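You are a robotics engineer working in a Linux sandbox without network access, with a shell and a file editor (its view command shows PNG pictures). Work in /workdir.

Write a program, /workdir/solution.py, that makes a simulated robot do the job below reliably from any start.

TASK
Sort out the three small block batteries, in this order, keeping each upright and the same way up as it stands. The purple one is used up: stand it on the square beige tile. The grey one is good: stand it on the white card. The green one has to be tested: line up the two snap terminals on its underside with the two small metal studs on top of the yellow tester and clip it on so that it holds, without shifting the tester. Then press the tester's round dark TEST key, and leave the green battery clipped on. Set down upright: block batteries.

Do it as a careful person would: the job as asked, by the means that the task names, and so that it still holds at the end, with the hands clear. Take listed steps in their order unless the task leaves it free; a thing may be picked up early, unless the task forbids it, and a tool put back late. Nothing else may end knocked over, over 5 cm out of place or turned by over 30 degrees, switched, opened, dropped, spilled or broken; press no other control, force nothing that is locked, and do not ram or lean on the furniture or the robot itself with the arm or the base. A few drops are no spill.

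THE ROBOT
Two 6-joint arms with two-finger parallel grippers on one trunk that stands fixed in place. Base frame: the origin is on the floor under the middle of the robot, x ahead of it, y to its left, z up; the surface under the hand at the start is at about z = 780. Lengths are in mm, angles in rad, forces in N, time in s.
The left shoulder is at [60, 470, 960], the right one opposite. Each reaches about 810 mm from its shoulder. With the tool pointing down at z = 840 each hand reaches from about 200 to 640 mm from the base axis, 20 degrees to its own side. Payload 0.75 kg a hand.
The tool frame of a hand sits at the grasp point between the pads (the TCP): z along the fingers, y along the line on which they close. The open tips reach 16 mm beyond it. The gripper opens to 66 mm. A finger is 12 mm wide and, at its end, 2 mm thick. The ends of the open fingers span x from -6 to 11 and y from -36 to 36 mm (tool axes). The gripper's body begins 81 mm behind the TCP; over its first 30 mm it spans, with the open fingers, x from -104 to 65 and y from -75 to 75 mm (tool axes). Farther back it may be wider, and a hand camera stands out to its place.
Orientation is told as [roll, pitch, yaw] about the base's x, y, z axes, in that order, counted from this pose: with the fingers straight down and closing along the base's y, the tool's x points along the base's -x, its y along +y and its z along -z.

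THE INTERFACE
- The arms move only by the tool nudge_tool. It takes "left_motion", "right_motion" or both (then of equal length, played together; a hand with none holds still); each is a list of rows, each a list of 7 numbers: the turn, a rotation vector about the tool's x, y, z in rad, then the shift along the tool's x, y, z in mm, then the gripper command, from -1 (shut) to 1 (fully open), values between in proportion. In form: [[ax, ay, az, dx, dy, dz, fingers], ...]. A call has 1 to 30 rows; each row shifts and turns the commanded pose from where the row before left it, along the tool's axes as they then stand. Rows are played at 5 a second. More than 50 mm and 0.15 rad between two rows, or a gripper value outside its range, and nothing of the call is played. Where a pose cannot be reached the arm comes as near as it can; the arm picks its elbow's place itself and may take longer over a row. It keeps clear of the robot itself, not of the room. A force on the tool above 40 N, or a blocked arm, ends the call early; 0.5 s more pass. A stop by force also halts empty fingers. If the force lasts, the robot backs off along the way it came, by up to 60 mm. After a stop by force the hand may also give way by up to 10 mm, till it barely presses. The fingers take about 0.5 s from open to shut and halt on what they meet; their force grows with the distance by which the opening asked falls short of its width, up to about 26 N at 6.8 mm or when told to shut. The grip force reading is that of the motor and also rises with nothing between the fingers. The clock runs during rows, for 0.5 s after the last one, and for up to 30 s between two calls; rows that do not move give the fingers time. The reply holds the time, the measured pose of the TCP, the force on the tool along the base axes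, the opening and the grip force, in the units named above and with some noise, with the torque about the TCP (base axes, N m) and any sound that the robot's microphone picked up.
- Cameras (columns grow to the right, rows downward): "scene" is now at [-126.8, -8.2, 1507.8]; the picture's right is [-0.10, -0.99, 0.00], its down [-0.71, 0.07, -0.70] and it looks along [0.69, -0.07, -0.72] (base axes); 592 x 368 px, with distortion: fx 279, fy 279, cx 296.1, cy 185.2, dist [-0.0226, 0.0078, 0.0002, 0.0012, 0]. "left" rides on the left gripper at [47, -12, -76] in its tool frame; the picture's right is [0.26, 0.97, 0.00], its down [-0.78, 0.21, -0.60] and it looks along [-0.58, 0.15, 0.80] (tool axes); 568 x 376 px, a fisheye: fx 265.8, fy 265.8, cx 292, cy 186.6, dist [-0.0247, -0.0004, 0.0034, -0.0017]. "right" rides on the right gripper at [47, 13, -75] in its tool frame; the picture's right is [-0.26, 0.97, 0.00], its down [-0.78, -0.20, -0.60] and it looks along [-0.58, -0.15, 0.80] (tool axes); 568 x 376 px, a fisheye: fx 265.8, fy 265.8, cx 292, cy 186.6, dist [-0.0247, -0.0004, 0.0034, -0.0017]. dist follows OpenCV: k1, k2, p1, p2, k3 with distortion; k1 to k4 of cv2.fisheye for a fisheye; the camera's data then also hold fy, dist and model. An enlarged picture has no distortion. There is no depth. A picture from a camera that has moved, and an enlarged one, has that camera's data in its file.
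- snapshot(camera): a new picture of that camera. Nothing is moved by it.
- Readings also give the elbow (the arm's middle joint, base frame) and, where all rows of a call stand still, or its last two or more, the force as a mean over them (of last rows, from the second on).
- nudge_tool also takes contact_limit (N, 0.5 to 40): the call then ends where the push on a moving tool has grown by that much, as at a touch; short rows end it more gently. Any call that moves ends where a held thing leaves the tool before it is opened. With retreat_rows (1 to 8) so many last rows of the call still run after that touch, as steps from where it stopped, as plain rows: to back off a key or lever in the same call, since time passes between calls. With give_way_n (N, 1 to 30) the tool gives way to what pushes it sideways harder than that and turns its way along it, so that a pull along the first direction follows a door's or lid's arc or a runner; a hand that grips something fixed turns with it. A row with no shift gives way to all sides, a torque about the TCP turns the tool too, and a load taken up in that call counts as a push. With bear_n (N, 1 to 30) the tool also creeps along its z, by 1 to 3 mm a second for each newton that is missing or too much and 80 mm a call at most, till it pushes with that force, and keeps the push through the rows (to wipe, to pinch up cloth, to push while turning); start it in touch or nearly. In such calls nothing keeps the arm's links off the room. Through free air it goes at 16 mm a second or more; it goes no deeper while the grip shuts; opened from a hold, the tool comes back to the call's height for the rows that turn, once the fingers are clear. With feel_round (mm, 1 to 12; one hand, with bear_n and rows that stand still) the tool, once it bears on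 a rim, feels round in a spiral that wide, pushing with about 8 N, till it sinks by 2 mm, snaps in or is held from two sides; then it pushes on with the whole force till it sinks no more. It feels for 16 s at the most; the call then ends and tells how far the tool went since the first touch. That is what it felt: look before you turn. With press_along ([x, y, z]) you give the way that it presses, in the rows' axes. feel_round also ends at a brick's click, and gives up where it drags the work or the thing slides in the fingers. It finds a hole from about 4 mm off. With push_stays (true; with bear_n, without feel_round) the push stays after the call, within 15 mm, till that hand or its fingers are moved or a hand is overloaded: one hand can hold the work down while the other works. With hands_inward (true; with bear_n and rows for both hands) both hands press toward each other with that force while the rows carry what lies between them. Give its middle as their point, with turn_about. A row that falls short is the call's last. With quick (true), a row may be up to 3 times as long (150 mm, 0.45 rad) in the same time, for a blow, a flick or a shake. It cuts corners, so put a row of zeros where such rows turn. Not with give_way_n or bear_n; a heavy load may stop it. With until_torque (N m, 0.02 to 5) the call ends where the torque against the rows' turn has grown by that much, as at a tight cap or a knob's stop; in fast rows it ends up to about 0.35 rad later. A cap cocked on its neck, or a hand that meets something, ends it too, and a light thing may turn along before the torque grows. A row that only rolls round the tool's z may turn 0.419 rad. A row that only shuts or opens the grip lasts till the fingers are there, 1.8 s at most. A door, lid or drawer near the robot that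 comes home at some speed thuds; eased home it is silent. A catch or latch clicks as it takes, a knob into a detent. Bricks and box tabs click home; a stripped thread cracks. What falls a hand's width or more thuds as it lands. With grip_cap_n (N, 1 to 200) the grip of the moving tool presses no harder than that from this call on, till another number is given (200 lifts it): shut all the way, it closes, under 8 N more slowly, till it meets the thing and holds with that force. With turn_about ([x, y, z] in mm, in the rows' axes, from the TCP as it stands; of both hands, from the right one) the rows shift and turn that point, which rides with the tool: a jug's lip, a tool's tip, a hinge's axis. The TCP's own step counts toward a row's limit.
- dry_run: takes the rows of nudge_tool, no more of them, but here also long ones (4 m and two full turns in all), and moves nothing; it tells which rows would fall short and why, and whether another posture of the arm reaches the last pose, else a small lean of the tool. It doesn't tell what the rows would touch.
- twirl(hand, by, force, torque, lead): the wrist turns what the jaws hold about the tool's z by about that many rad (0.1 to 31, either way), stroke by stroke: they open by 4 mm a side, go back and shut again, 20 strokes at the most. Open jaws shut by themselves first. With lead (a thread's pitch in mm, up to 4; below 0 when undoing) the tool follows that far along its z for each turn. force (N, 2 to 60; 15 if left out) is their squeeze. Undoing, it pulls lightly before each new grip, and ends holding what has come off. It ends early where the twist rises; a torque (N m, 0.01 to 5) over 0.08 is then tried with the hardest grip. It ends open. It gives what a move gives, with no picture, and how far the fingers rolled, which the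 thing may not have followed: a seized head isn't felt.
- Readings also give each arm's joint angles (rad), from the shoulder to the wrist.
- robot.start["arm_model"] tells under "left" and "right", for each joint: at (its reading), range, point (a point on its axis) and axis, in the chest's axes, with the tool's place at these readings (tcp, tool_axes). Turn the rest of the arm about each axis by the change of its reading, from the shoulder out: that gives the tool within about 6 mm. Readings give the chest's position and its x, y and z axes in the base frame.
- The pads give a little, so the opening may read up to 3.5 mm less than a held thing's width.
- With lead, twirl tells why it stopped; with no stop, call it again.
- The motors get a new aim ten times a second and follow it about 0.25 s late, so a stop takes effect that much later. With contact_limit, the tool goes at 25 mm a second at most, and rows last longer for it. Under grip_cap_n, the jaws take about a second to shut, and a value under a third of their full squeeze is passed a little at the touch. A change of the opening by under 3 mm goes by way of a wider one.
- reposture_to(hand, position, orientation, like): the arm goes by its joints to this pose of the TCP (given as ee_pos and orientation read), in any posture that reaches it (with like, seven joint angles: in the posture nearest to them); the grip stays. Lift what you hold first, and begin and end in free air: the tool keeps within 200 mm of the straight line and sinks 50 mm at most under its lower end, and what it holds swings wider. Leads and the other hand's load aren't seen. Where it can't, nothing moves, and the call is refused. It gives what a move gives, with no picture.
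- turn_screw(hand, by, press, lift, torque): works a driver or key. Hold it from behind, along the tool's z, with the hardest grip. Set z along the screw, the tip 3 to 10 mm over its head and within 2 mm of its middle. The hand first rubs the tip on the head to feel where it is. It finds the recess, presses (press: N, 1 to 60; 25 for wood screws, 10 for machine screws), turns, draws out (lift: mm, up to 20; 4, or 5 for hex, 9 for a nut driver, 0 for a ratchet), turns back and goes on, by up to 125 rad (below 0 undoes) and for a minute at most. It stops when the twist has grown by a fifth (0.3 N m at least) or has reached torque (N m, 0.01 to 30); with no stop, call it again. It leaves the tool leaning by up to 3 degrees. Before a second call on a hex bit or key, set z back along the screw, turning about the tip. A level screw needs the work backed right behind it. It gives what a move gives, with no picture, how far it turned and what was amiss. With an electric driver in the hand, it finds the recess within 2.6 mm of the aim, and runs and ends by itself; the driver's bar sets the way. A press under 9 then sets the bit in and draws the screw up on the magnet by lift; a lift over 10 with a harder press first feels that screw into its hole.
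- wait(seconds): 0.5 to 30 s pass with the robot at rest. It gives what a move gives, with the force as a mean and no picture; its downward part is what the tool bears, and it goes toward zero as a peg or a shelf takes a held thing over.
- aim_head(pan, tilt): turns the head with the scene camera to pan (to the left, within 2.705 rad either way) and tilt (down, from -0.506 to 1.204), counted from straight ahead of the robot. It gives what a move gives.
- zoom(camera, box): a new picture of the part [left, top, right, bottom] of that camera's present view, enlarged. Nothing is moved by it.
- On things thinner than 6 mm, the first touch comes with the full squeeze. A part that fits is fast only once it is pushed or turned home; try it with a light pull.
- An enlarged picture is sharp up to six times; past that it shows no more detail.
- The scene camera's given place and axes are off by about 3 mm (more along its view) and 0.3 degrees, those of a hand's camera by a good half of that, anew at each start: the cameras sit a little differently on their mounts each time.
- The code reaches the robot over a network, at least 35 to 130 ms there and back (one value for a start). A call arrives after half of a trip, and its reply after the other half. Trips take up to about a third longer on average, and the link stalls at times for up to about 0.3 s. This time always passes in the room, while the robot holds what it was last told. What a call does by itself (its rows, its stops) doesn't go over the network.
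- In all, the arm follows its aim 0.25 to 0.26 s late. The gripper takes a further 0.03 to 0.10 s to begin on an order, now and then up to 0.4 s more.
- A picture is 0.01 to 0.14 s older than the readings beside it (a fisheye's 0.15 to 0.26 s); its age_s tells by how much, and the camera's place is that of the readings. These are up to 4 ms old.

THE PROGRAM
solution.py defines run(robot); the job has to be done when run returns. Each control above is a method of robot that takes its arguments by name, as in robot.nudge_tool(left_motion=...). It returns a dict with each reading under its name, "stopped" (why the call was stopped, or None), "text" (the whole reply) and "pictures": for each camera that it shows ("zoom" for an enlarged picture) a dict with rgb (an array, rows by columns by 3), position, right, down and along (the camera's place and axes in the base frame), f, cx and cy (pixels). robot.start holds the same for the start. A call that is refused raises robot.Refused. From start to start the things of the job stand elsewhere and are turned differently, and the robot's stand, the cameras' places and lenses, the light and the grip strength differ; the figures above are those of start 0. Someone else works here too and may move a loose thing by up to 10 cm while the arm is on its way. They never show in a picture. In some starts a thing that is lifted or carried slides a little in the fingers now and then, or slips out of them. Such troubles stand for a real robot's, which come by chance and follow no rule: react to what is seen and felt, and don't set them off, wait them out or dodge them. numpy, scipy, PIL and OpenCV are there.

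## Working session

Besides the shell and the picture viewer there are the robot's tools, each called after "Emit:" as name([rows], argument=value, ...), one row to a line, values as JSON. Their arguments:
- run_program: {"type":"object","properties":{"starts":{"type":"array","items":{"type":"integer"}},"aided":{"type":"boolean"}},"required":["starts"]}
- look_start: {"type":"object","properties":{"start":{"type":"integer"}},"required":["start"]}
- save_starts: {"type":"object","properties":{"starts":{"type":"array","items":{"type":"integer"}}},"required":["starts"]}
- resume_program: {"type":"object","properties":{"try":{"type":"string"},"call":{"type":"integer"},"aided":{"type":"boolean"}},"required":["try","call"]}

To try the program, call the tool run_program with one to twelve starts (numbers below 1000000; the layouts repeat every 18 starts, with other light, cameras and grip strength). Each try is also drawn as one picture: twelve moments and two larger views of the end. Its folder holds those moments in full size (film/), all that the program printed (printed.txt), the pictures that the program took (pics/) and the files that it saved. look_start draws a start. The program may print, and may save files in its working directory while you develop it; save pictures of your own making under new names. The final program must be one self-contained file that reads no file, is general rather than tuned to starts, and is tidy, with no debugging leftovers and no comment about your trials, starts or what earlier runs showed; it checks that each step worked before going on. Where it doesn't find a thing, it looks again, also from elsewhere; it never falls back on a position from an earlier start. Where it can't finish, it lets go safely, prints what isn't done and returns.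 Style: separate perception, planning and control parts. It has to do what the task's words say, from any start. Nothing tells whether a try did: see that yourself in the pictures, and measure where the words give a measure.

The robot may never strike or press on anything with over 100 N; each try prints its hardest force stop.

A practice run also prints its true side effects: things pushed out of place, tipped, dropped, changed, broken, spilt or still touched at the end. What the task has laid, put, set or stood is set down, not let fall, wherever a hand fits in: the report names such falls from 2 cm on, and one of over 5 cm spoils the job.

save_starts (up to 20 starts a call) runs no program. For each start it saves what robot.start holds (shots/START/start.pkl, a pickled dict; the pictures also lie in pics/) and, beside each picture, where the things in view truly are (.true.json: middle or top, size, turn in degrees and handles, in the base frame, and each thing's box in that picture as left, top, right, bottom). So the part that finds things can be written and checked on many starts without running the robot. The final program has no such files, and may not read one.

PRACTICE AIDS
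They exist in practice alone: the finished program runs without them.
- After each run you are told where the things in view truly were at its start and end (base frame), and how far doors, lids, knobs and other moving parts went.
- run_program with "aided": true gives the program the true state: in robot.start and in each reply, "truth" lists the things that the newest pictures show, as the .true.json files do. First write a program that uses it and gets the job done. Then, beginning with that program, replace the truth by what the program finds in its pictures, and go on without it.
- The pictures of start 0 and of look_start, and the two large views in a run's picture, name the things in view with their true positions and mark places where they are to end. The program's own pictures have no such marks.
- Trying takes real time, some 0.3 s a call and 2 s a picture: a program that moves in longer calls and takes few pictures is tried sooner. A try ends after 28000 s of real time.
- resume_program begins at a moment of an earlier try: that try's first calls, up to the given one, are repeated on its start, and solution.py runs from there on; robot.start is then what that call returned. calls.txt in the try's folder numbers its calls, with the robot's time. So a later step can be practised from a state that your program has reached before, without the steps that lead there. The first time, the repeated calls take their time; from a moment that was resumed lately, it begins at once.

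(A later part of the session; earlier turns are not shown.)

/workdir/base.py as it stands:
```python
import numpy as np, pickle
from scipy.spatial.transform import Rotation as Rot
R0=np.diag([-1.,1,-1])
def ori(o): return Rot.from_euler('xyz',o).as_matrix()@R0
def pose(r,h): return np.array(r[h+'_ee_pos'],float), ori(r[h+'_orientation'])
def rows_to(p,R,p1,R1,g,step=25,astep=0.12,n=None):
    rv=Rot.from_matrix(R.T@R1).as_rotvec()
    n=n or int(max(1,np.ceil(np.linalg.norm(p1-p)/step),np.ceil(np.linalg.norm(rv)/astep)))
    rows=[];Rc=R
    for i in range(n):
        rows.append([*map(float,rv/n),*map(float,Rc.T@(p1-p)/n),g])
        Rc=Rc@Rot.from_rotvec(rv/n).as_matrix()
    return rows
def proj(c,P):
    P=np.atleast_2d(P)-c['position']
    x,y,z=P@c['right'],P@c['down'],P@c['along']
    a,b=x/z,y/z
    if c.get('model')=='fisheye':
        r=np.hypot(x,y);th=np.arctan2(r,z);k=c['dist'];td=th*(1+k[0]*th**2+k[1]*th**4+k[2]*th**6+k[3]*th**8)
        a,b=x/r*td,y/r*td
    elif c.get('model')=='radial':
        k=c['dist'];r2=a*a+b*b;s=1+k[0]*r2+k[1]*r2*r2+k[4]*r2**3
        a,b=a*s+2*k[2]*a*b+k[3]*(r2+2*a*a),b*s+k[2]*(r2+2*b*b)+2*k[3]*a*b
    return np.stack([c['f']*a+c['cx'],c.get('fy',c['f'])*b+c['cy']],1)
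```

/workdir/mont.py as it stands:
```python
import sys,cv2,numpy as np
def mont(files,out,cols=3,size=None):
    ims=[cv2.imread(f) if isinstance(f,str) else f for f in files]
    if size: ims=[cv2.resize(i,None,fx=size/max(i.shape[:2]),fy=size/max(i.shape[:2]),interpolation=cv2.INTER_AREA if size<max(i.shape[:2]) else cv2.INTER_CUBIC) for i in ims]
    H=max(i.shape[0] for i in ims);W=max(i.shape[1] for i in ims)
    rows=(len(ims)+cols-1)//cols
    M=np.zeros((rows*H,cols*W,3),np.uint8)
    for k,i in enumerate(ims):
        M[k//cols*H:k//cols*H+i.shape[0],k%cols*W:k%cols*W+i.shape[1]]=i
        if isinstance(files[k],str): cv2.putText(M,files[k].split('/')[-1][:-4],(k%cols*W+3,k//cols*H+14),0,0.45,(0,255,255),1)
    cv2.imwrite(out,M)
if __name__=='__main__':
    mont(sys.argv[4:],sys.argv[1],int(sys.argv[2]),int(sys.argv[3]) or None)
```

```bash
cd /workdir; cat > kin.py <<'E'
import numpy as np
from scipy.spatial.transform import Rotation as Rot
J6=[0,1,3,4,5,6]
class Kin:
    def __init__(s,m,chest):
        s.at=np.array(m['at'])[J6];s.pt=np.array(m['point'])[J6]+chest;s.ax=np.array(m['axis'])[J6]
        s.ax/=np.linalg.norm(s.ax,axis=1)[:,None]
        s.tcp=np.array(m['tcp'])+chest;s.R=Rot.from_matrix(np.array(m['tool_axes']).T).as_matrix()
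    def fk(s,q):
        R=np.eye(3);t=np.zeros(3);A=[];P=[]
        for a,p,d in zip(s.ax,s.pt,q-s.at):
            A.append(R@a);P.append(R@p+t)
            Q=Rot.from_rotvec(a*d).as_matrix()
            t=t+R@(p-Q@p);R=R@Q
        p=R@s.tcp+t;A=np.array(A);P=np.array(P)
        return p,R@s.R,np.vstack([np.cross(A,p-P).T,A.T])
    def ik(s,p,R,q):
        q=q.copy()
        for _ in range(8):
            p0,R0,J=s.fk(q)
            q+=np.linalg.solve(J,np.r_[p-p0,Rot.from_matrix(R@R0.T).as_rotvec()])
        return q
E
cat > an1.py <<'E'
import pickle,sys,numpy as np
from kin import *
from base import *
np.set_printoptions(precision=1,suppress=True,linewidth=200)
log,am=pickle.load(open(sys.argv[1]+'/log.pkl','rb'))
K=Kin(am['right'],np.array([0,0,960.]))
pq=None
for l in log:
    if 'right_joint angles' not in l: continue
    q=np.array(l['right_joint angles'])[J6];p,R=pose(l,'right')
    q2=K.ik(p,R,q);qc=K.ik(l['cp'],l['cR'],q)
    f=lambda v:' '.join('%6.1f'%x for x in v)
    print('%5s'%l['tag'],f(p-l['cp']),'| lag',f((qc-q2)*1e3),'| dq',f((q2-pq)*1e3) if pq is not None else '','| fk',f(K.fk(q)[0]-p))
    pq=q2
E
python3 an1.py runs/004_start0; python3 mont.py pics/m.png 4 440 $(ls runs/004_start0/pics/*.png | tail -n +4)
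```

```text
   go   -5.7  -13.2    5.1 | lag    8.3   11.7    3.9   -1.1  -24.8   12.0 | dq  | fk    0.0   -0.4   -0.0
   go   -6.5  -13.5  -11.2 | lag    7.3   76.1 -186.9   -0.1   75.4   10.7 | dq    1.0  -70.9  397.2   -1.1 -300.1    1.2 | fk   -0.4    0.3    0.2
 wait   -6.9  -13.8  -13.3 | lag    7.2   74.8 -191.5   -0.2   78.5   11.6 | dq    0.1    1.3    4.6    0.1   -3.1   -0.9 | fk   -0.3    0.3    0.2
 wait   -6.9  -13.8  -13.1 | lag    7.2   74.9 -191.0   -0.2   77.9   11.6 | dq   -0.0   -0.1   -0.5   -0.0    0.6    0.0 | fk   -0.3    0.3    0.0
 wait   -7.0  -13.8  -12.9 | lag    7.1   75.5 -191.5   -0.2   77.8   11.5 | dq    0.1   -0.6    0.5    0.0    0.1    0.1 | fk   -0.5    0.0   -0.2
 wait   -7.0  -13.7  -12.4 | lag    7.4   77.4 -193.5   -1.5   79.4   11.8 | dq   -0.3   -1.9    2.0    1.3   -1.6   -0.4 | fk   -0.3    0.1    0.5
 wait   -7.2  -13.5  -11.1 | lag    6.4   79.9 -193.9   -0.1   78.7   10.8 | dq    1.0   -2.5    0.4   -1.4    0.7    1.1 | fk    0.3   -0.3   -0.3
  ax0   -8.3  -12.7   -9.3 | lag    4.0  102.6 -232.7    0.2  101.7    8.3 | dq   -0.1   -2.2   -1.8   -0.3   -3.0    0.0 | fk    0.1   -0.3    0.3
  ax0   -8.0  -10.8   -1.1 | lag    2.8  128.1 -255.8   -1.3  112.9    5.9 | dq   -1.3    0.6  -28.6    1.6   14.6   -0.1 | fk   -0.4   -0.2   -0.2
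  ax0   -7.0  -10.3    6.6 | lag    3.1  172.4 -318.8   -0.1  143.5    5.2 | dq   -2.8    0.3  -26.4   -1.2   14.1   -1.7 | fk    0.3   -0.1    0.2
  ax0   -7.2  -10.6    8.0 | lag    3.2  255.3 -480.5    0.1  228.1    5.3 | dq   -2.5   -0.9   -2.9   -0.2   -1.9   -2.6 | fk   -0.5    0.5    0.3
  ax0   -7.1  -10.0    8.3 | lag    2.4  214.4 -397.3    0.8  186.4    4.5 | dq   -1.7   16.5  -33.1   -0.7   15.9   -1.7 | fk   -0.4    0.5   -0.1
  ax0   -6.5   -9.6    8.6 | lag    2.7  352.1 -675.1    0.8  326.5    5.0 | dq   -2.8   22.0  -43.9    0.0   22.0   -2.8 | fk   -0.4   -0.5   -0.1
  ax0   -6.6  -10.2    8.1 | lag    3.3  374.7 -722.0    0.8  350.8    5.6 | dq   -3.1    9.7  -17.3    0.0    7.6   -3.1 | fk    0.0   -0.0    0.2
  ax0   -6.6  -10.1    8.6 | lag    3.3  451.5 -875.7    0.8  427.7    5.6 | dq   -2.4   19.1  -39.3    0.0   20.2   -2.4 | fk    0.1    0.3    0.5
 wait   -6.4  -10.1    8.7 | lag    3.5   74.2 -113.3    0.8   42.6    5.6 | dq   -0.2    2.1   -4.4    0.0    2.3   -0.2 | fk   -0.1    0.3    0.2
  ax0   -6.2  -12.4   -2.5 | lag 1175.4 82045.7 -157569.6  183.9 50018.3 83950.0 | dq    0.1    5.0   27.7   -1.5  -12.1    1.9 | fk   -0.6    0.2   -0.5
  ax0   -6.2  -14.8  -13.3 | lag    8.8   25.0  -89.7    1.9   30.7    9.2 | dq   -0.5   -1.7   39.8    0.5  -21.1   -0.6 | fk   -0.3    0.8    0.5
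  ax0   -6.1  -15.3  -14.8 | lag    9.5   93.8 -234.3    1.7  100.8   12.0 | dq    1.7   -6.1   17.1    0.2   -5.3   -0.4 | fk    0.3   -0.1    0.1
  ax0   -6.2  -14.9  -14.9 | lag    8.5  136.6 -321.1    3.0  146.2   10.9 | dq    3.6  -14.3   28.4   -1.3  -15.5    3.6 | fk   -0.0   -0.2   -0.2
  ax0   -6.2  -14.7  -14.3 | lag    8.7  135.4 -316.6    1.6  144.4   11.1 | dq    2.3  -14.2   25.7    1.5  -13.0    2.3 | fk    0.3    0.3    0.2
  ax0   -6.3  -14.4  -14.3 | lag    7.7   98.9 -243.2    2.8  106.1   10.1 | dq    3.4   -8.1   15.9   -1.2   -6.3    3.4 | fk    0.5   -0.4   -0.2
  ax0   -5.9  -14.7  -13.9 | lag    9.0   86.4 -216.6    1.4   93.4   11.4 | dq    1.2  -13.6   25.1    1.4  -13.0    1.2 | fk    0.1   -0.5   -0.2
  ax0   -6.3  -15.0  -14.5 | lag    8.4   78.0 -201.6    2.6   85.3   10.7 | dq    3.1  -12.1   25.6   -1.2  -12.0    3.2 | fk    0.1   -0.3   -0.7
  ax0   -6.4  -14.9  -14.7 | lag    8.1   70.6 -187.4    2.5   78.5   10.4 | dq    2.8  -10.1   20.2    0.1  -10.2    2.8 | fk   -0.2    0.4   -0.4
  ax0   -6.8  -14.4  -14.2 | lag    7.2   67.4 -179.2    1.8   75.6    9.5 | dq    3.4  -12.3   22.2    0.7  -12.0    3.5 | fk   -0.0   -0.0   -0.2
  ax0   -6.7  -15.1  -14.6 | lag    7.9   62.6 -170.9    2.3   70.0   10.2 | dq    1.8   -9.2   19.3   -0.5   -7.9    1.8 | fk    0.1    0.4    0.3
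  ax0   -6.2  -14.7  -13.9 | lag    8.1   54.7 -153.2    2.2   60.1   10.4 | dq    2.4   -5.2    7.6    0.1   -2.5    2.4 | fk    0.1    0.1    0.1
  ax0   -5.8  -14.8  -13.5 | lag    8.9   53.3 -148.7    1.6   59.2   11.2 | dq    1.7  -10.6   19.1    0.7  -10.7    1.8 | fk    0.3   -0.5   -0.5
  ax0   -6.3  -15.3  -13.2 | lag    8.4   53.1 -147.3    2.8   56.5   10.5 | dq    3.1  -11.3   20.7   -1.2   -8.0    3.2 | fk   -0.1    0.1   -0.2
  ax0   -6.1  -14.9  -13.4 | lag    8.2   47.7 -137.4    2.7   52.0   10.3 | dq    2.8   -5.4   11.1    0.1   -5.7    2.8 | fk   -0.1    0.3    0.5
  ax0   -6.4  -15.2  -13.3 | lag    8.1   48.1 -137.6    2.6   51.8   10.2 | dq    2.7  -10.6   20.1    0.1   -9.4    2.7 | fk    0.1   -0.1   -0.1
 wait   -6.6  -15.2  -13.0 | lag    8.3   50.9 -141.9    1.3   54.8   10.5 | dq   -0.2   -2.8    4.3    1.3   -3.0   -0.3 | fk    0.2   -0.2   -0.2
  ax0   -8.4  -15.0  -12.6 | lag    5.2   61.3 -160.8    2.8   64.5    7.3 | dq    0.5   -0.2   -1.0   -1.5   -0.1    0.7 | fk    0.2   -0.2    0.5
  ax0   -8.3  -12.4   -6.3 | lag    2.6   73.2 -162.3    2.2   68.5    4.5 | dq    0.1   -1.1  -19.4    0.5    6.2    0.2 | fk    0.3   -0.2    0.4
  ax0   -7.9  -12.2   -1.7 | lag    3.0   86.0 -171.8    2.1   72.9    4.9 | dq   -3.0   -1.5  -12.7    0.2    6.3   -3.0 | fk   -0.1    0.0    0.3
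  ax0   -6.8  -11.3    5.1 | lag    3.2  100.0 -176.2    2.8   76.0    5.0 | dq   -2.8   -1.9  -19.2   -0.8    8.4   -2.7 | fk    0.1    0.3   -0.3
  ax0   -6.6  -10.6    8.0 | lag    3.3  105.7 -178.0    0.9   75.7    3.3 | dq   -2.7    7.3  -23.6    1.9   12.7   -0.9 | fk   -0.2   -0.0    0.2
  ax0   -6.8  -11.1    7.4 | lag    3.2  111.9 -192.5    2.2   82.6    3.2 | dq   -2.5    7.9  -13.0   -1.3    6.7   -2.4 | fk   -0.2   -0.0   -0.1
  ax0   -6.9  -11.0    8.0 | lag    3.5  120.2 -207.1    0.9   90.4    3.5 | dq   -2.8    7.2  -15.8    1.3    7.1   -2.9 | fk   -0.5   -0.1   -0.6
  ax0   -7.2  -11.2    8.0 | lag    2.9  132.5 -231.6    2.4  103.9    2.9 | dq   -1.9    5.2  -10.0   -1.5    3.5   -1.9 | fk    0.6   -0.2   -0.4
 wait   -7.0  -11.1    8.0 | lag    3.0  131.0 -228.6    2.4  102.5    3.0 | dq   -0.1    1.5   -2.9    0.0    1.4   -0.1 | fk    0.4   -0.3    0.2
  ax1   -5.9  -12.1    7.4 | lag    5.6  138.6 -246.4    2.2  109.9    5.6 | dq   -0.3   15.5  -27.8    0.1   15.1   -0.3 | fk    0.0   -0.5   -0.7
  ax1   -4.5  -12.6    8.0 | lag    7.8  157.4 -282.6    2.4  130.0    7.9 | dq   -0.0   11.8  -24.8   -0.1   10.2   -0.0 | fk    0.4   -0.0    0.8
  ax1   -4.8  -13.4    8.8 | lag    8.4   66.5  -96.3    2.2   31.8   10.4 | dq    1.7   10.6  -23.2    0.1   15.4   -0.3 | fk    0.2   -0.1    0.7
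  ax1   -5.0  -12.9    8.2 | lag    7.5  142.7 -252.3    2.2  111.7    9.6 | dq    3.1   15.3  -27.8   -0.0   12.4    3.1 | fk   -0.1    0.3    0.4
  ax1   -4.9  -12.8    7.7 | lag    7.4  231.1 -432.8    2.2  203.7    9.6 | dq    2.3   15.6  -28.7   -0.0   13.1    2.2 | fk    0.3   -0.3   -0.3
  ax1   -5.1  -13.4    8.1 | lag    7.8  105.4 -177.4    2.2   73.9    9.9 | dq    1.8    9.6  -20.1   -0.0   10.5    1.8 | fk    0.3   -0.2   -0.3
  ax1   -4.2  -13.3    7.4 | lag    8.7 2972.1 -5970.0    2.4 2999.9   12.6 | dq    1.2   24.4  -45.5   -0.0   21.1    1.2 | fk   -0.1    0.0    0.4
  ax1   -4.1  -13.0    7.7 | lag    8.4  183.6 -337.4    2.3  155.8   10.7 | dq    2.5   24.8  -49.8   -0.0   25.0    2.4 | fk   -0.3    0.3   -0.6
 wait   -4.1  -12.8    7.8 | lag    8.2 -138.7  313.8    2.2 -173.1   12.3 | dq    0.2    2.4   -5.2    0.0    2.7   -1.8 | fk   -0.1    0.3    0.5
  ax1   -5.8  -12.8   -2.7 | lag    6.0 -1516.3 3059.8    2.5 -1560.0    8.4 | dq    0.0    2.8   29.7   -0.3  -14.1    1.0 | fk   -0.3    0.1    0.3
  ax1   -8.3  -13.5  -15.0 | lag    3.7  334.1 -720.0    2.6  346.8    6.3 | dq    0.2    3.4   34.8   -0.0  -15.5    0.9 | fk   -0.3    0.1   -0.7
  ax1   -8.5  -12.7  -14.9 | lag    2.7   51.6 -149.1    2.1   60.6    5.2 | dq   -1.3  -16.6   32.4    0.5  -17.9   -1.2 | fk    0.1   -0.3    0.3
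  ax1   -8.8  -13.0  -14.9 | lag    2.8  194.3 -437.1    2.1  205.9    3.2 | dq   -2.2  -19.5   38.4   -0.0  -18.9   -0.2 | fk   -0.2    0.5   -0.2
  ax1   -8.7  -12.9  -14.1 | lag    2.8  195.3 -436.7    2.2  204.5    3.3 | dq   -2.3  -12.7   22.3   -0.1   -9.6   -2.3 | fk   -0.6    0.3    0.0
  ax1   -8.2  -12.9  -15.0 | lag    3.5  107.4 -262.6    2.3  118.2    3.9 | dq   -2.9  -10.0   22.6   -0.1  -12.6   -2.9 | fk   -0.6    0.2   -0.4
  ax1   -8.5  -12.8  -14.7 | lag    3.0   90.3 -227.0    2.3   99.7    3.4 | dq   -1.8  -13.5   25.4   -0.1  -11.9   -1.8 | fk   -0.3    0.4    0.2
  ax1   -8.9  -13.1  -14.3 | lag    2.9   82.9 -210.4    2.4   90.6    3.2 | dq   -2.1  -15.6   29.0   -0.1  -13.4   -2.1 | fk   -0.4    0.5   -0.0
  ax1   -8.2  -13.1  -14.2 | lag    3.8   71.1 -186.8    2.5   78.7    4.1 | dq   -3.2   -7.6   14.4   -0.1   -6.8   -3.2 | fk   -0.4    0.6   -0.0
  ax1   -8.9  -12.0  -13.7 | lag    1.7   62.7 -168.3    2.5   68.7    1.9 | dq   -0.2   -8.5   14.8   -0.0   -6.3   -0.1 | fk   -0.5    0.6    0.5
  ax1   -8.7  -12.6  -13.8 | lag    2.7   59.7 -162.6    2.7   66.0    2.9 | dq   -3.3  -12.4   24.3   -0.1  -11.9   -3.3 | fk   -0.1    0.5    0.7
  ax1   -8.7  -12.6  -14.0 | lag    2.7   55.4 -154.6    2.8   62.3    2.9 | dq   -2.3   -9.7   19.5   -0.1   -9.8   -2.3 | fk   -0.1   -0.1   -0.2
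  ax1   -8.9  -12.3  -13.6 | lag    2.4   52.4 -147.3    2.1   58.7    2.6 | dq   -2.0  -10.1   18.2    0.6   -8.8   -2.0 | fk    0.2    0.1    0.7
  ax1   -8.9  -12.3  -13.5 | lag    2.2   48.5 -139.2    2.9   53.8    2.3 | dq   -2.1   -8.4   15.8   -0.8   -6.7   -2.1 | fk    0.1    0.3    0.4
  ax1   -8.9  -12.4  -13.3 | lag    2.3   46.4 -134.3    3.0   51.0    2.4 | dq   -2.5   -9.5   17.6   -0.1   -8.1   -2.5 | fk   -0.4    0.2   -0.3
  ax1   -8.0  -12.9  -13.7 | lag    4.4   43.1 -129.1    2.5   49.9    4.5 | dq   -4.4   -7.8   16.2    0.5   -9.2   -4.4 | fk   -0.0   -0.0    0.5
 wait   -8.1  -13.2  -13.6 | lag    4.6   44.8 -132.1    2.5   51.2    4.7 | dq   -0.2   -1.8    3.0   -0.0   -1.3   -0.2 | fk    0.1    0.3    0.0
  ax1   -7.7  -14.8  -12.5 | lag    7.0   56.7 -151.3    2.6   61.3    7.0 | dq   -0.0   -0.8   -2.2   -0.1    0.2    0.1 | fk   -0.2    0.0    0.1
  ax1   -6.1  -14.9   -7.7 | lag    9.4   70.3 -161.3    1.5   69.1    9.5 | dq   -0.1   -2.0  -12.5    1.1    3.2   -0.1 | fk   -0.1   -0.1   -0.3
  ax1   -4.9  -14.4   -1.0 | lag    9.7   84.1 -165.5    3.2   70.7   11.5 | dq    2.1   -1.5  -19.7   -1.7    9.9    0.3 | fk   -0.4   -0.0   -0.8
  ax1   -4.6  -13.7    4.6 | lag    9.5   96.8 -171.6    2.1   72.5   11.5 | dq    2.4    0.4  -19.4    1.2   10.6    2.4 | fk   -0.4    0.2    0.1
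  ax1   -4.5  -13.3    8.0 | lag    9.0  109.5 -185.0    2.3   80.4   11.0 | dq    2.8    1.4  -14.0   -0.2    5.6    2.8 | fk    0.0   -0.0   -0.5
  ax1   -4.7  -13.1    7.5 | lag    8.0  112.8 -193.7    3.7   84.3    9.9 | dq    3.3   12.0  -21.3   -1.4   10.8    3.4 | fk   -0.3    0.5    0.8
  ax1   -3.9  -13.4    7.5 | lag    9.3  117.3 -203.1    3.7   89.2   11.2 | dq    1.0   12.5  -24.0   -0.0   11.5    0.9 | fk   -0.4    0.5   -0.0
  ax1   -4.6  -12.6    7.8 | lag    7.4  125.0 -217.9    3.7   96.2    9.4 | dq    4.2   11.6  -23.2   -0.0   11.7    4.1 | fk   -0.3    0.4    0.2
 wait   -4.6  -12.3    7.8 | lag    7.0  123.4 -214.7    3.7   94.7    9.0 | dq    0.4    1.7   -3.2   -0.0    1.5    0.3 | fk   -0.3    0.2   -0.1
  ax2   -4.7  -12.5    7.4 | lag    7.4  127.8 -224.6    2.9   99.6    9.4 | dq   -0.4   -0.9   -7.0    0.7    8.5   -0.4 | fk   -0.4    0.1    0.0
  ax2   -5.0  -12.6    5.8 | lag    6.9  131.1 -236.7    3.6  106.1    9.0 | dq    0.5    1.1   -6.8   -0.6    7.8    0.5 | fk   -0.0    0.3    0.2
  ax2   -4.7  -12.4    4.9 | lag    7.1  134.0 -245.7    3.6  112.2    9.2 | dq   -0.2    2.8  -12.3   -0.0    9.6   -0.2 | fk   -0.2    0.2    0.2
  ax2   -4.7  -12.4    7.7 | lag    7.5  143.2 -254.6    2.2  113.4    9.7 | dq   -0.5   -1.7  -16.0    1.4   16.3   -0.5 | fk   -0.2    0.3    0.6
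  ax2   -4.9  -12.1    7.1 | lag    6.9  152.2 -274.7    2.2  124.5    9.1 | dq    0.6    1.3  -10.5   -0.0    9.2    0.6 | fk   -0.1   -0.1   -0.2
  ax2   -5.0  -12.5    4.8 | lag    7.1  167.7 -313.5    2.8  145.6    9.2 | dq   -0.1    0.8   -3.8   -0.6    5.2   -0.2 | fk   -0.1    0.1   -0.5
  ax2   -4.7  -12.1    5.8 | lag    7.2  205.9 -387.2    2.2  183.3    9.4 | dq   -0.1    2.1  -17.4    0.6   13.1   -0.1 | fk   -0.1    0.0    0.3
  ax2   -5.3  -12.3    6.0 | lag    6.2  464.6 -908.6    3.6  444.6    8.7 | dq    1.0   -0.7   -9.3   -1.4   11.5    0.9 | fk    0.1   -0.2   -0.5
 wait   -4.7  -11.9    8.2 | lag    6.4  193.7 -354.5    3.7  164.1    9.8 | dq   -0.3    2.6  -12.3   -0.1    6.9   -1.3 | fk    0.1    0.1   -0.0
  ax2   -4.7  -11.8   10.8 | lag    6.3 -245.2  540.4    3.7 -291.8    9.4 | dq    0.1    0.4    0.5   -0.0   -0.9    0.1 | fk   -0.7    0.8    0.4
  ax2   -5.3  -12.2    6.0 | lag    6.1  160.9 -296.4    3.4  131.8   10.4 | dq    0.2    2.4   21.4    0.3  -16.7   -0.7 | fk   -0.8    0.4   -0.4
  ax2   -5.4  -12.4    4.5 | lag    6.3  143.2 -265.9    3.3  116.2    9.5 | dq   -0.1    1.5   12.0    0.1  -10.8    0.9 | fk   -0.6    0.7   -0.1
  ax2   -5.1  -11.8    5.8 | lag    5.9  132.6 -240.5    3.4  104.2   10.1 | dq    0.4    0.3    5.1   -0.1   -8.2   -0.6 | fk   -0.6    0.5    0.1
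  ax2   -5.5  -12.3    4.4 | lag    6.0  126.5 -232.8    3.3   99.8   10.1 | dq   -0.1   -1.3   17.2    0.1  -13.1   -0.1 | fk   -0.7    0.5   -0.9
  ax2   -4.7  -11.3    6.6 | lag    5.8  117.3 -207.3    3.4   87.8    8.9 | dq    0.2    3.5   -4.1   -0.2   -3.6    1.2 | fk   -0.5    0.5   -0.1
  ax2   -4.9  -11.5    6.8 | lag    5.8  115.2 -202.5    3.4   85.0    8.9 | dq    0.0   -2.4   14.0    0.0  -11.6    0.1 | fk   -0.7    0.3   -0.6
  ax2   -5.3  -11.9    4.7 | lag    6.3  111.5 -202.1    1.9   85.6    9.3 | dq   -0.5    0.3   16.5    1.5  -14.0   -0.5 | fk   -0.4    0.6    0.3
  ax2   -5.7  -12.4    2.3 | lag    5.7  107.1 -201.4    3.9   85.7    8.6 | dq    0.6    1.7   14.8   -2.0  -12.8    0.7 | fk   -0.5    0.3    0.1
  ax2   -5.5  -12.2    3.7 | lag    5.9  105.6 -193.9    3.3   81.7    8.9 | dq   -0.2   -0.7    6.6    0.6   -8.1   -0.2 | fk   -0.3    0.5    0.2
  ax2   -5.9  -12.5    2.6 | lag    5.6  103.1 -192.7    3.9   80.9    8.4 | dq    0.4    0.9   11.9   -0.6  -10.7    0.4 | fk   -0.3    0.3    0.4
  ax2   -5.6  -12.0    4.3 | lag    5.6  100.5 -181.9    3.3   74.8    8.4 | dq   -0.0    1.5    1.4    0.6   -5.1   -0.0 | fk   -0.4    0.1    0.2
  ax2   -5.2  -11.5    7.1 | lag    5.9  101.3 -174.0    2.0   70.5    8.8 | dq   -0.4   -1.5    3.5    1.2   -6.4   -0.4 | fk   -0.1    0.3    0.4
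  ax2   -5.4  -12.0    6.0 | lag    5.8  100.6 -176.4    3.4   72.1    8.6 | dq    0.1    0.4   13.0   -1.4  -11.9    0.3 | fk   -0.4    0.3   -0.3
  ax2   -5.2  -11.7    7.2 | lag    6.2   99.3 -169.8    2.0   68.3    9.0 | dq   -0.4    1.3    3.4    1.4   -6.2   -0.5 | fk   -0.4    0.3    0.0
  ax2   -5.4  -11.6    7.0 | lag    5.5  101.0 -173.9    2.8   72.8    8.3 | dq    0.6   -1.5   13.6   -0.8  -14.2    0.7 | fk   -0.2    0.1   -0.1
 wait   -5.3  -12.0    6.5 | lag    5.9  101.3 -176.1    3.5   73.9    8.6 | dq   -0.4   -0.2    2.2   -0.7   -1.2   -0.3 | fk   -0.2    0.7    0.4
  ax2   -5.4  -12.1    3.3 | lag    5.9  101.8 -187.7    3.5   85.1    8.6 | dq    0.0   -0.8    2.3   -0.0   -1.4    0.0 | fk   -0.4    0.4    0.0
  ax2   -6.6  -12.9    0.2 | lag    5.1  100.7 -195.9    3.9   86.6    8.8 | dq    0.7    1.1   -1.8   -0.4    8.5   -0.3 | fk   -0.1    0.2    0.1
  ax2   -6.4  -13.0   -0.6 | lag    5.8   99.0 -195.4    3.1   85.6    9.6 | dq   -0.6    2.0  -11.1    0.8   11.3   -0.8 | fk   -0.6   -0.0    0.0
  ax2   -5.9  -12.3    0.8 | lag    5.3   98.9 -190.6    3.9   83.0    9.1 | dq    0.5    0.8  -16.2   -0.8   13.4    0.5 | fk   -0.3    0.1   -0.2
  ax2   -6.4  -12.9   -1.2 | lag    5.6  103.1 -205.3    3.1   91.4    9.5 | dq   -0.3   -3.0    2.5    0.8    2.6   -0.4 | fk   -0.2    0.3    0.0
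  ax2   -6.2  -12.6   -0.7 | lag    5.6  103.6 -204.6    3.1   90.3    9.5 | dq    0.1    1.1  -13.8    0.0   12.7    0.1 | fk   -0.3    0.1    0.7
  ax2   -6.9  -13.5   -3.0 | lag    5.5  107.0 -219.0    3.6   96.3    8.5 | dq    0.0   -1.3    0.2   -0.5    6.1    1.0 | fk   -0.2    0.3    0.6
  ax2   -6.2  -12.7   -1.1 | lag    5.4  109.7 -217.9    3.8   96.8    9.4 | dq    0.1    0.0  -16.4   -0.2   12.2   -0.9 | fk   -0.3    0.3    0.5
 wait   -6.1  -12.5   -0.6 | lag    5.3  108.2 -213.4    3.8   93.7    9.3 | dq    0.1    1.5   -4.5    0.0    3.1    0.1 | fk   -0.2    0.2    0.3
  rnd   -7.4  -10.5    7.9 | lag    2.5   64.2  -95.4    0.9   35.2    0.8 | dq   -3.6   59.0 -105.5   -8.9   87.4  -40.8 | fk    0.1    0.2    0.5
 wait   -7.1  -10.8    7.8 | lag    3.0  101.9 -171.9    1.5   73.4    0.9 | dq   -0.5    1.2   -2.0   -0.7    1.5   -0.5 | fk    0.0    0.1   -0.6
  rnd   -8.8  -13.0  -14.0 | lag    2.9  107.0 -258.5    4.0  108.9   13.0 | dq   -8.0    0.7   31.5   61.9  -55.9   80.4 | fk    0.6   -0.4   -0.1
 wait   -8.6  -12.9  -13.7 | lag    3.0  110.2 -263.7    4.2  113.7   13.1 | dq   -0.1   -3.2    5.2   -0.2   -4.8   -0.2 | fk    0.4   -0.5   -0.4
  rnd   -6.9  -10.3    5.0 | lag    4.1  106.4 -190.7   -1.1   84.8    4.8 | dq  -11.5   -3.1  -71.6  -43.1   96.1  -62.7 | fk   -0.7    0.6   -0.1
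 wait   -6.9  -10.5    6.4 | lag    4.3  209.9 -394.5   -1.1  185.1    6.8 | dq   -0.2   -0.7   -3.4   -0.1    4.0   -2.2 | fk   -0.2    0.2    0.0
  rnd   -7.8  -14.7  -14.9 | lag    6.3   87.8 -224.1    1.7   96.5    5.2 | dq   31.2    2.9  122.7  -19.6  -94.6   22.2 | fk   -0.1    0.0   -0.6
 wait   -7.9  -14.7  -14.3 | lag    5.9   89.7 -225.8    2.4   96.9    4.8 | dq    0.4   -1.9    1.7   -0.7   -0.5    0.4 | fk    0.0    0.0    0.1
  rnd   -7.5  -13.1  -13.5 | lag    3.2   68.8 -178.6    8.5   74.3    9.4 | dq  -28.1  -63.1   41.0   53.6  -42.5  -31.2 | fk    0.4    0.0    0.4
 wait   -7.5  -13.1  -13.6 | lag    4.9   69.8 -180.9    3.6   76.3   12.2 | dq   -1.7   -1.0    2.4    4.9   -2.0   -2.8 | fk   -0.6    0.7    0.5
  rnd   -4.3  -12.8    2.8 | lag    8.9   88.7 -163.5    2.0   65.5   11.9 | dq    4.2    1.1   11.7  -28.6  -31.6   39.6 | fk   -0.0   -0.1    0.4
 wait   -4.9  -13.1    1.6 | lag    8.0   90.6 -171.0    3.4   69.7   11.0 | dq    0.9   -1.8    7.5   -1.3   -4.2    0.9 | fk    0.4    0.0    0.7
  rnd   -4.8  -12.6    5.7 | lag    9.1  195.4 -367.1   -2.8  172.2   10.0 | dq   25.4   97.7 -268.2  -14.3  189.6   25.2 | fk    0.1   -0.2    0.2
 wait   -4.1  -11.9    7.7 | lag    8.1  381.5 -736.6    0.2  359.7    7.8 | dq    1.0    6.4  -19.4   -3.1    8.9    1.6 | fk    0.4   -0.2   -0.0
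  rnd   -5.6  -10.8  -10.4 | lag    4.7   31.5  -94.9    2.3   31.2    2.0 | dq  -18.4 -122.8  343.1    8.7 -246.1  -45.5 | fk   -0.5   -0.2   -0.5
 wait   -7.6  -13.0  -13.8 | lag    5.4   40.5 -123.6    0.7   45.3    4.9 | dq   -0.6   -9.0   28.7    1.6  -14.1   -2.9 | fk    0.2   -0.4    0.0
  rnd   -4.0  -12.4    6.4 | lag    6.6  289.8 -555.4    7.0  270.3   13.1 | dq   25.5   97.3 -287.2    0.8  238.4   80.6 | fk    0.2   -0.3    0.4
 wait   -4.2  -12.1    7.6 | lag    5.9  263.0 -496.7    7.2  241.3   12.0 | dq    0.7   -4.4    4.5   -0.3   -2.9    0.7 | fk   -0.4    0.3   -1.1
  rnd   -7.6  -10.7  -11.7 | lag    2.1   26.8  -90.1    2.0   26.5    4.1 | dq  -17.3 -122.0  326.8  -10.6 -244.2  -17.2 | fk   -0.7    0.3   -0.6
 wait   -8.2  -11.9  -12.4 | lag    2.6   36.5 -110.9    2.3   40.4    4.6 | dq   -0.6   -9.7   20.8   -0.3  -14.0   -0.5 | fk   -0.0   -0.0    0.7
  rnd   -6.6  -12.0    4.2 | lag    4.6   80.9 -141.3    2.7   55.9    0.5 | dq   -0.1    0.5  -27.7   -7.8   18.1  -55.3 | fk    0.1   -0.2   -0.1
 wait   -6.4  -11.6    5.9 | lag    4.3   82.9 -139.3    2.7   54.9    4.3 | dq    0.2   -1.9   -2.0   -0.0    1.1   -3.8 | fk   -0.3   -0.2   -0.4
  rnd   -4.1  -12.4    8.0 | lag 1216.1 102302.1 -203335.5 7218.8 110509.3 12791.3 | dq   26.6  156.0 -330.3  -10.6  223.5   -0.5 | fk    0.2   -0.3   -0.4
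 wait   -4.7  -11.8    8.0 | lag    5.3 6367.7 -12702.4    5.1 6341.2    4.0 | dq    1.4    0.7   -1.5    0.0    0.7    1.4 | fk   -0.0   -0.1   -0.4
  rnd   -6.3  -11.6    8.4 | lag    3.9  231.0 -430.7    3.4  199.3    5.5 | dq  -12.6    0.3  -13.0   22.6   -4.2  -18.8 | fk    0.3    0.1    0.6
 wait   -5.7  -10.9    9.0 | lag    4.4  411.5 -793.6    2.1  384.5    7.5 | dq   -0.4    5.1  -12.1    1.4    4.1   -1.3 | fk    0.1   -0.2   -0.2
  rnd   -8.9  -12.0  -11.3 | lag    2.3 -141.3  252.5    1.7 -142.9    3.7 | dq  -25.9    1.6   44.4   -1.4  -23.3   -5.3 | fk    0.5   -0.1    0.5
 wait   -8.7  -12.8  -13.4 | lag    3.5  271.9 -588.2    1.9  281.8    6.0 | dq   -1.2    0.6    6.0   -0.0   -3.7   -1.2 | fk   -0.2    0.2   -0.0
  rnd   -6.0  -13.6  -13.4 | lag    6.8   42.4 -125.6    3.0   43.7   11.0 | dq   20.3 -110.5  218.3   -2.0 -162.9   22.6 | fk   -0.5    0.3   -0.6
 wait   -6.5  -13.9  -14.2 | lag    6.5   45.6 -134.4    3.1   49.3   10.7 | dq    0.3   -3.2    8.8   -0.0   -5.6    0.3 | fk   -0.4    0.1   -0.2
  rnd   -7.1  -11.7    4.6 | lag    2.8 -149.2  323.4    3.1 -182.6   -8.0 | dq  -24.6  230.3 -458.7   56.1  264.3  -32.7 | fk    0.1   -0.3   -0.2
 wait   -5.8  -10.5    8.5 | lag    2.6   -9.8   54.9    6.0  -42.4    0.1 | dq    0.2    5.9  -25.2   -1.2    7.9    0.8 | fk   -0.3   -0.0   -0.5
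  rnd   -5.2  -12.8  -11.4 | lag    8.6   80.2 -194.3   -2.3   88.3   13.3 | dq   30.8 -202.1  394.4  -31.7 -198.9   89.7 | fk    0.3   -0.1    0.4
 wait   -6.8  -14.1  -14.2 | lag    7.3   79.6 -202.5   -0.3   87.0   11.1 | dq    1.3    0.6    8.2   -2.0    1.3    2.2 | fk    0.4   -0.6    0.1
  rnd   -7.4  -10.3    8.4 | lag    1.9  247.5 -463.7    0.9  221.4   -1.3 | dq   -8.7   70.2 -162.3  -21.6   70.5  -73.2 | fk   -0.4    0.5   -0.1
 wait   -6.9  -10.0    7.7 | lag    2.2 81405.5 -150211.1    0.9 68810.9    1.5 | dq   -0.3    6.1   -9.6    0.0    3.5   -2.3 | fk    0.4   -0.1    0.1
  rnd   -4.7  -12.6  -14.9 | lag    7.9  267.1 -585.0   -0.2  293.9    7.5 | dq   15.7    8.4   33.1   -9.8   45.2  102.0 | fk   -0.4    0.1    0.0
 wait   -5.2  -13.0  -14.5 | lag    7.3  132.1 -310.9    1.3  153.2    7.7 | dq    0.6   -3.3    5.3   -1.1   -0.4    1.5 | fk   -0.4   -0.1   -0.0
  rnd  -10.2  -10.8    4.6 | lag   -2.2  360.7 -703.6    5.2  342.7   -5.2 | dq  -21.6   66.1 -221.3    6.2  134.3  -21.6 | fk   -0.4    0.1   -0.7
 wait   -9.4  -10.1    6.5 | lag   -2.5 -491.9 1025.2    6.9 -525.8   -4.5 | dq    0.3   -4.7    2.6   -1.4   -5.6    0.2 | fk   -0.5    0.1   -0.6
  rnd   -8.6  -12.0  -11.4 | lag    1.2   63.0 -159.6    4.4   64.7   -2.5 | dq   10.9 -185.8  419.8  -10.4 -270.1   -5.0 | fk   -0.1    0.1   -0.3
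 wait  -10.2  -13.9  -15.3 | lag    1.0   69.8 -185.7    5.4   78.3   -3.1 | dq    0.2   -6.8   26.1   -0.9  -13.5    0.6 | fk   -0.2    0.2   -0.3
  rnd  -10.3  -10.4    7.0 | lag   -4.1  208.1 -387.2    9.6  185.7   -4.3 | dq  -19.0   48.8 -101.1    1.9   49.7  -55.0 | fk   -0.1    0.3    0.3
 wait   -9.6  -10.0    6.3 | lag   -3.7  202.0 -377.7    9.6  182.3   -3.8 | dq   -0.4    6.1   -9.5   -0.0    3.4   -0.5 | fk   -0.5    0.3    0.3
  rnd   -9.0  -11.4    6.1 | lag    0.0  320.3 -617.0    5.9  303.9    6.9 | dq   -0.8   46.6 -102.9   29.8   62.6   -7.7 | fk   -0.6    0.6   -0.3
 wait   -9.0  -11.1    5.8 | lag   -0.3  214.1 -404.1    5.5  194.4    4.7 | dq    0.3    8.0  -14.7    0.1    9.5    0.4 | fk   -0.4    0.4    0.2
  rnd  -12.6  -12.8  -16.6 | lag   -2.7  260.4 -574.3    7.4  281.0   15.3 | dq  -12.3    2.0   50.2   14.1  -27.1   29.0 | fk   -0.2    0.0   -0.6
 wait  -11.7  -12.6  -14.5 | lag   -1.9  141.0 -325.9    6.7  156.4    8.7 | dq   -0.8   -1.2   -4.9   -0.1    1.7    2.4 | fk   -0.1    0.0   -0.7
  rnd  -11.4  -13.8  -16.0 | lag    0.3   86.7 -222.9    2.3  101.0   -7.1 | dq   34.3  -53.4  149.5  -12.2 -134.7  -22.0 | fk   -0.2   -0.3   -0.3
 wait  -11.7  -14.0  -15.7 | lag    0.1   92.9 -234.0    2.4  108.7   -5.2 | dq    0.2   -6.2   11.1   -0.1   -7.6   -1.9 | fk    0.0   -0.2   -0.9
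   go  -13.3  -12.1  -17.0 | lag   -4.6  105.3 -262.9    4.1  126.3    2.5 | dq   -3.8   -5.4  -21.8  -17.7   55.4   16.8 | fk   -0.2    0.4   -0.2
 wait  -13.0  -12.0  -14.3 | lag   -4.8  106.8 -256.7    5.6  119.9    2.1 | dq    0.2   -1.5   -6.2   -1.5    6.4    0.3 | fk   -0.1    0.2   -0.8
   go  -12.1  -11.7  -12.7 | lag   -3.8 -336.9  649.0    5.2 -335.7    2.4 | dq   -1.0   -7.0 -125.4    0.4  126.0   -0.5 | fk   -0.5    0.5   -0.3
 wait  -12.1  -11.8  -11.5 | lag   -3.7   81.1 -191.2    5.2   86.5    2.8 | dq   -0.1   -0.0   -3.9   -0.0    4.0   -0.1 | fk    0.2   -0.4   -0.9
   go  -11.8  -12.4  -12.3 | lag   -2.9  105.6 -247.6    5.9  113.4    4.7 | dq   -0.8    6.9  123.0   -0.5 -125.7 1198.1 | fk   -0.1    0.1   -0.2
 wait  -11.9  -12.7  -12.8 | lag   -2.6  107.3 -252.6    5.8  116.7    0.9 | dq   -0.3   -1.7    5.0    0.1   -3.3    3.8 | fk   -0.1    0.4    0.6
   go  -10.8  -11.7   -7.3 | lag   -2.2 6049.1 -12402.2    9.8 6336.9   -4.5 | dq   -0.4   -8.6 -135.3    0.4  131.4   -0.2 | fk    0.3    0.1   -0.2
 wait  -10.6  -11.7   -6.3 | lag   -1.9   90.1 -192.1    5.3   85.8    1.5 | dq   -0.3    2.0   -7.1   -0.0    5.2   -0.3 | fk   -0.1   -0.1   -0.3
   go  -11.0  -12.4  -11.0 | lag   -2.3  108.3 -248.6    7.1  115.2   -8.7 | dq    0.5    7.6  134.7   -2.8 -132.2 -2389.8 | fk   -0.2   -0.3   -0.1
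 wait  -10.9  -12.4  -10.7 | lag   -2.4  109.8 -250.5    7.8  116.9   -6.8 | dq    0.1   -1.5    1.9   -0.6   -1.7   -1.9 | fk   -0.3   -0.3   -0.4
   go   -9.8  -10.9   -2.5 | lag   -2.1  219.4 -440.0    5.9  213.2   -5.6 | dq   -0.3   -7.7 -146.3    1.8  137.5   -1.4 | fk    0.1   -0.1   -0.3
 wait   -9.5  -11.1   -1.6 | lag   -1.4  -21.3   43.4    6.0  -29.4   -1.5 | dq   -0.6    1.3   -5.5   -0.0    4.2   -3.6 | fk   -0.2    0.0    0.0
```

View /workdir/pics/m.png

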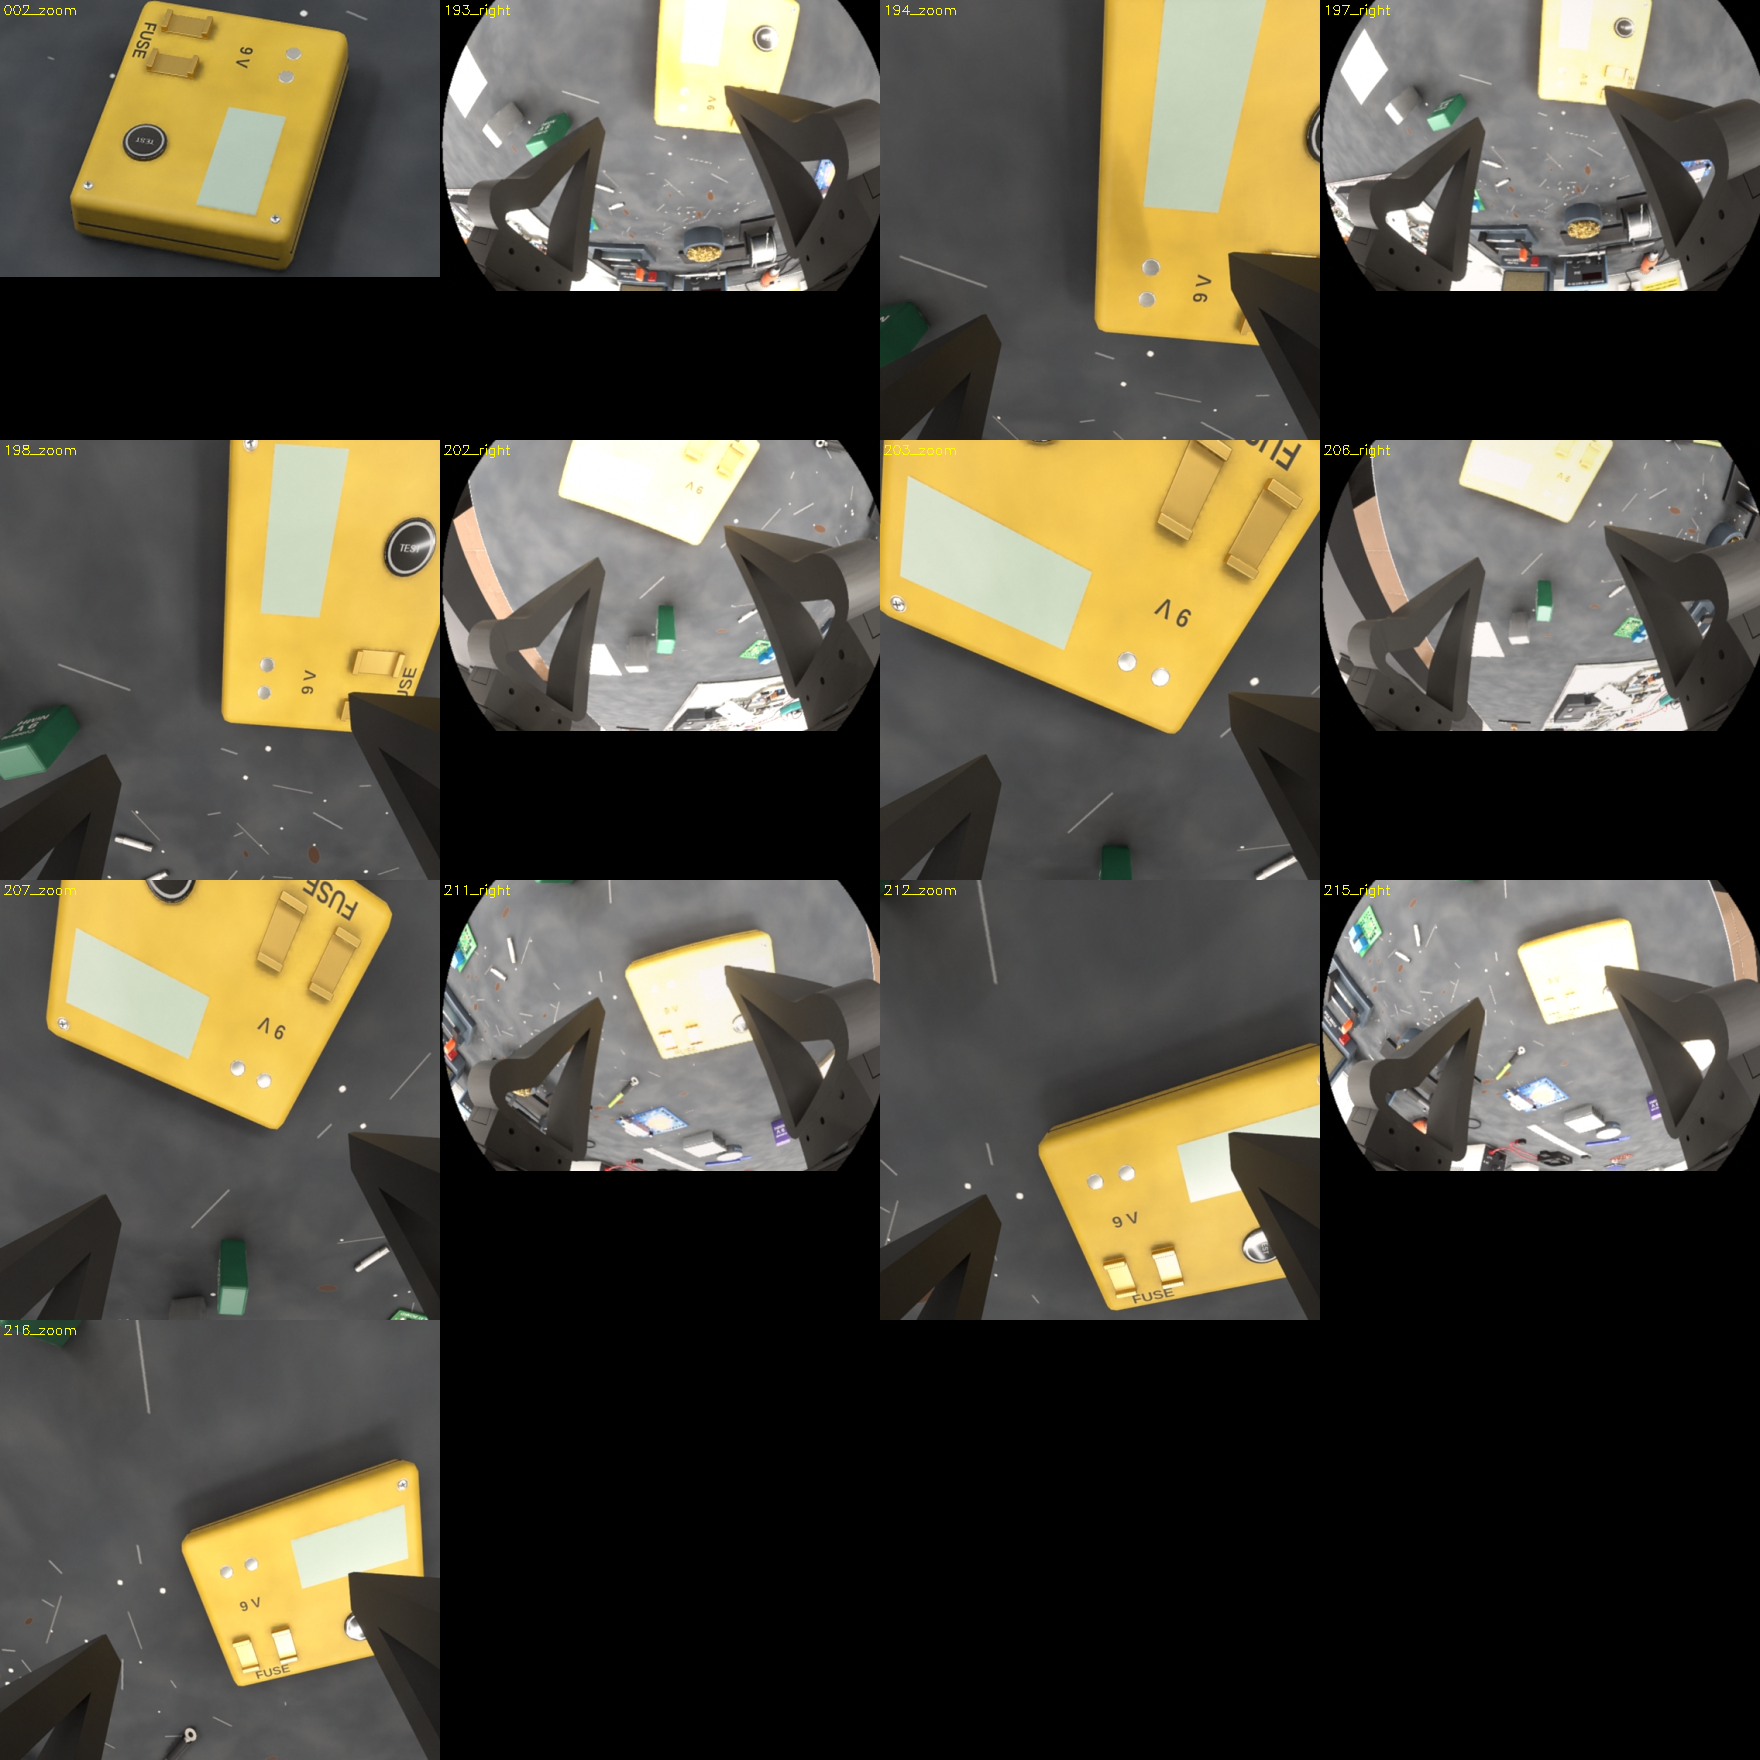

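```bash
cd /workdir; cat > util.py <<'E'
import json,cv2,numpy as np,glob
from base import *
def load(f):
    f=f.replace('.png','').replace('.json','')
    c=json.load(open(f+'.json'))
    for k in('position','right','down','along'): c[k]=np.array(c[k],float)
    c['rgb']=cv2.imread(f+'.png')[:,:,::-1].copy()
    return c
def rectify(c,ctr,yaw,z,half=70,s=6):
    g=(np.arange(2*half*s)+.5)/s-half
    X,Y=np.meshgrid(g,-g)
    a=np.radians(yaw)
    P=np.stack([ctr[0]+X*np.cos(a)-Y*np.sin(a),ctr[1]+X*np.sin(a)+Y*np.cos(a),X*0+z],-1).reshape(-1,3)
    uv=proj(c,P).reshape(X.shape+(2,)).astype(np.float32)
    im=cv2.remap(c['rgb'],uv[...,0],uv[...,1],cv2.INTER_CUBIC)[:,:,::-1].copy()
    for v in range(-half,half+1,10):
        k=int((v+half)*s)
        cv2.line(im,(k,0),(k,8),(0,0,255));cv2.line(im,(0,k),(8,k),(0,0,255))
        cv2.putText(im,str(v),(k-8,20),0,.35,(255,255,255));cv2.putText(im,str(-v),(10,k+4),0,.35,(255,255,255))
    return im
E
python3 -c "
from util import *
a=rectify(load('runs/004_start0/pics/002_zoom'),[435,-1],72,810)
b=rectify(load('runs/004_start2/pics/002_zoom'),[322,49],8,810)
cv2.imwrite('pics/m.png',np.hstack([a,b]))
import pickle
d=pickle.load(open('shots/0/start.pkl','rb'))['arm_model']['right']
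P=np.array(d['point']);print(np.linalg.norm(np.diff(P,axis=0),axis=1),np.linalg.norm(P[5]-P[3]),np.linalg.norm(P[5]-d['tcp']))
"; head -30 runs/004_start0/calls.txt | tail -25 | cut -c1-200
```

```text
[ 48.1          0.         305.84561465 199.95824564  99.98349864
 104.70596927] 299.9417276738933 199.71061564173297
6 8.3 s wait
7 9.4 s wait
8 11.9 s wait
9 17.5 s wait
10 18.2 s nudge_tool
11 19.0 s nudge_tool
12 19.9 s nudge_tool
13 20.6 s nudge_tool
14 21.5 s nudge_tool
15 22.4 s nudge_tool
16 23.2 s nudge_tool
17 24.0 s nudge_tool
18 25.5 s wait
19 26.3 s nudge_tool
20 27.1 s nudge_tool
21 27.8 s nudge_tool
22 28.6 s nudge_tool
23 29.5 s nudge_tool
24 30.2 s nudge_tool
25 31.0 s nudge_tool
26 31.8 s nudge_tool
27 32.7 s nudge_tool
28 33.5 s nudge_tool
29 34.2 s nudge_tool
30 35.0 s nudge_tool
```

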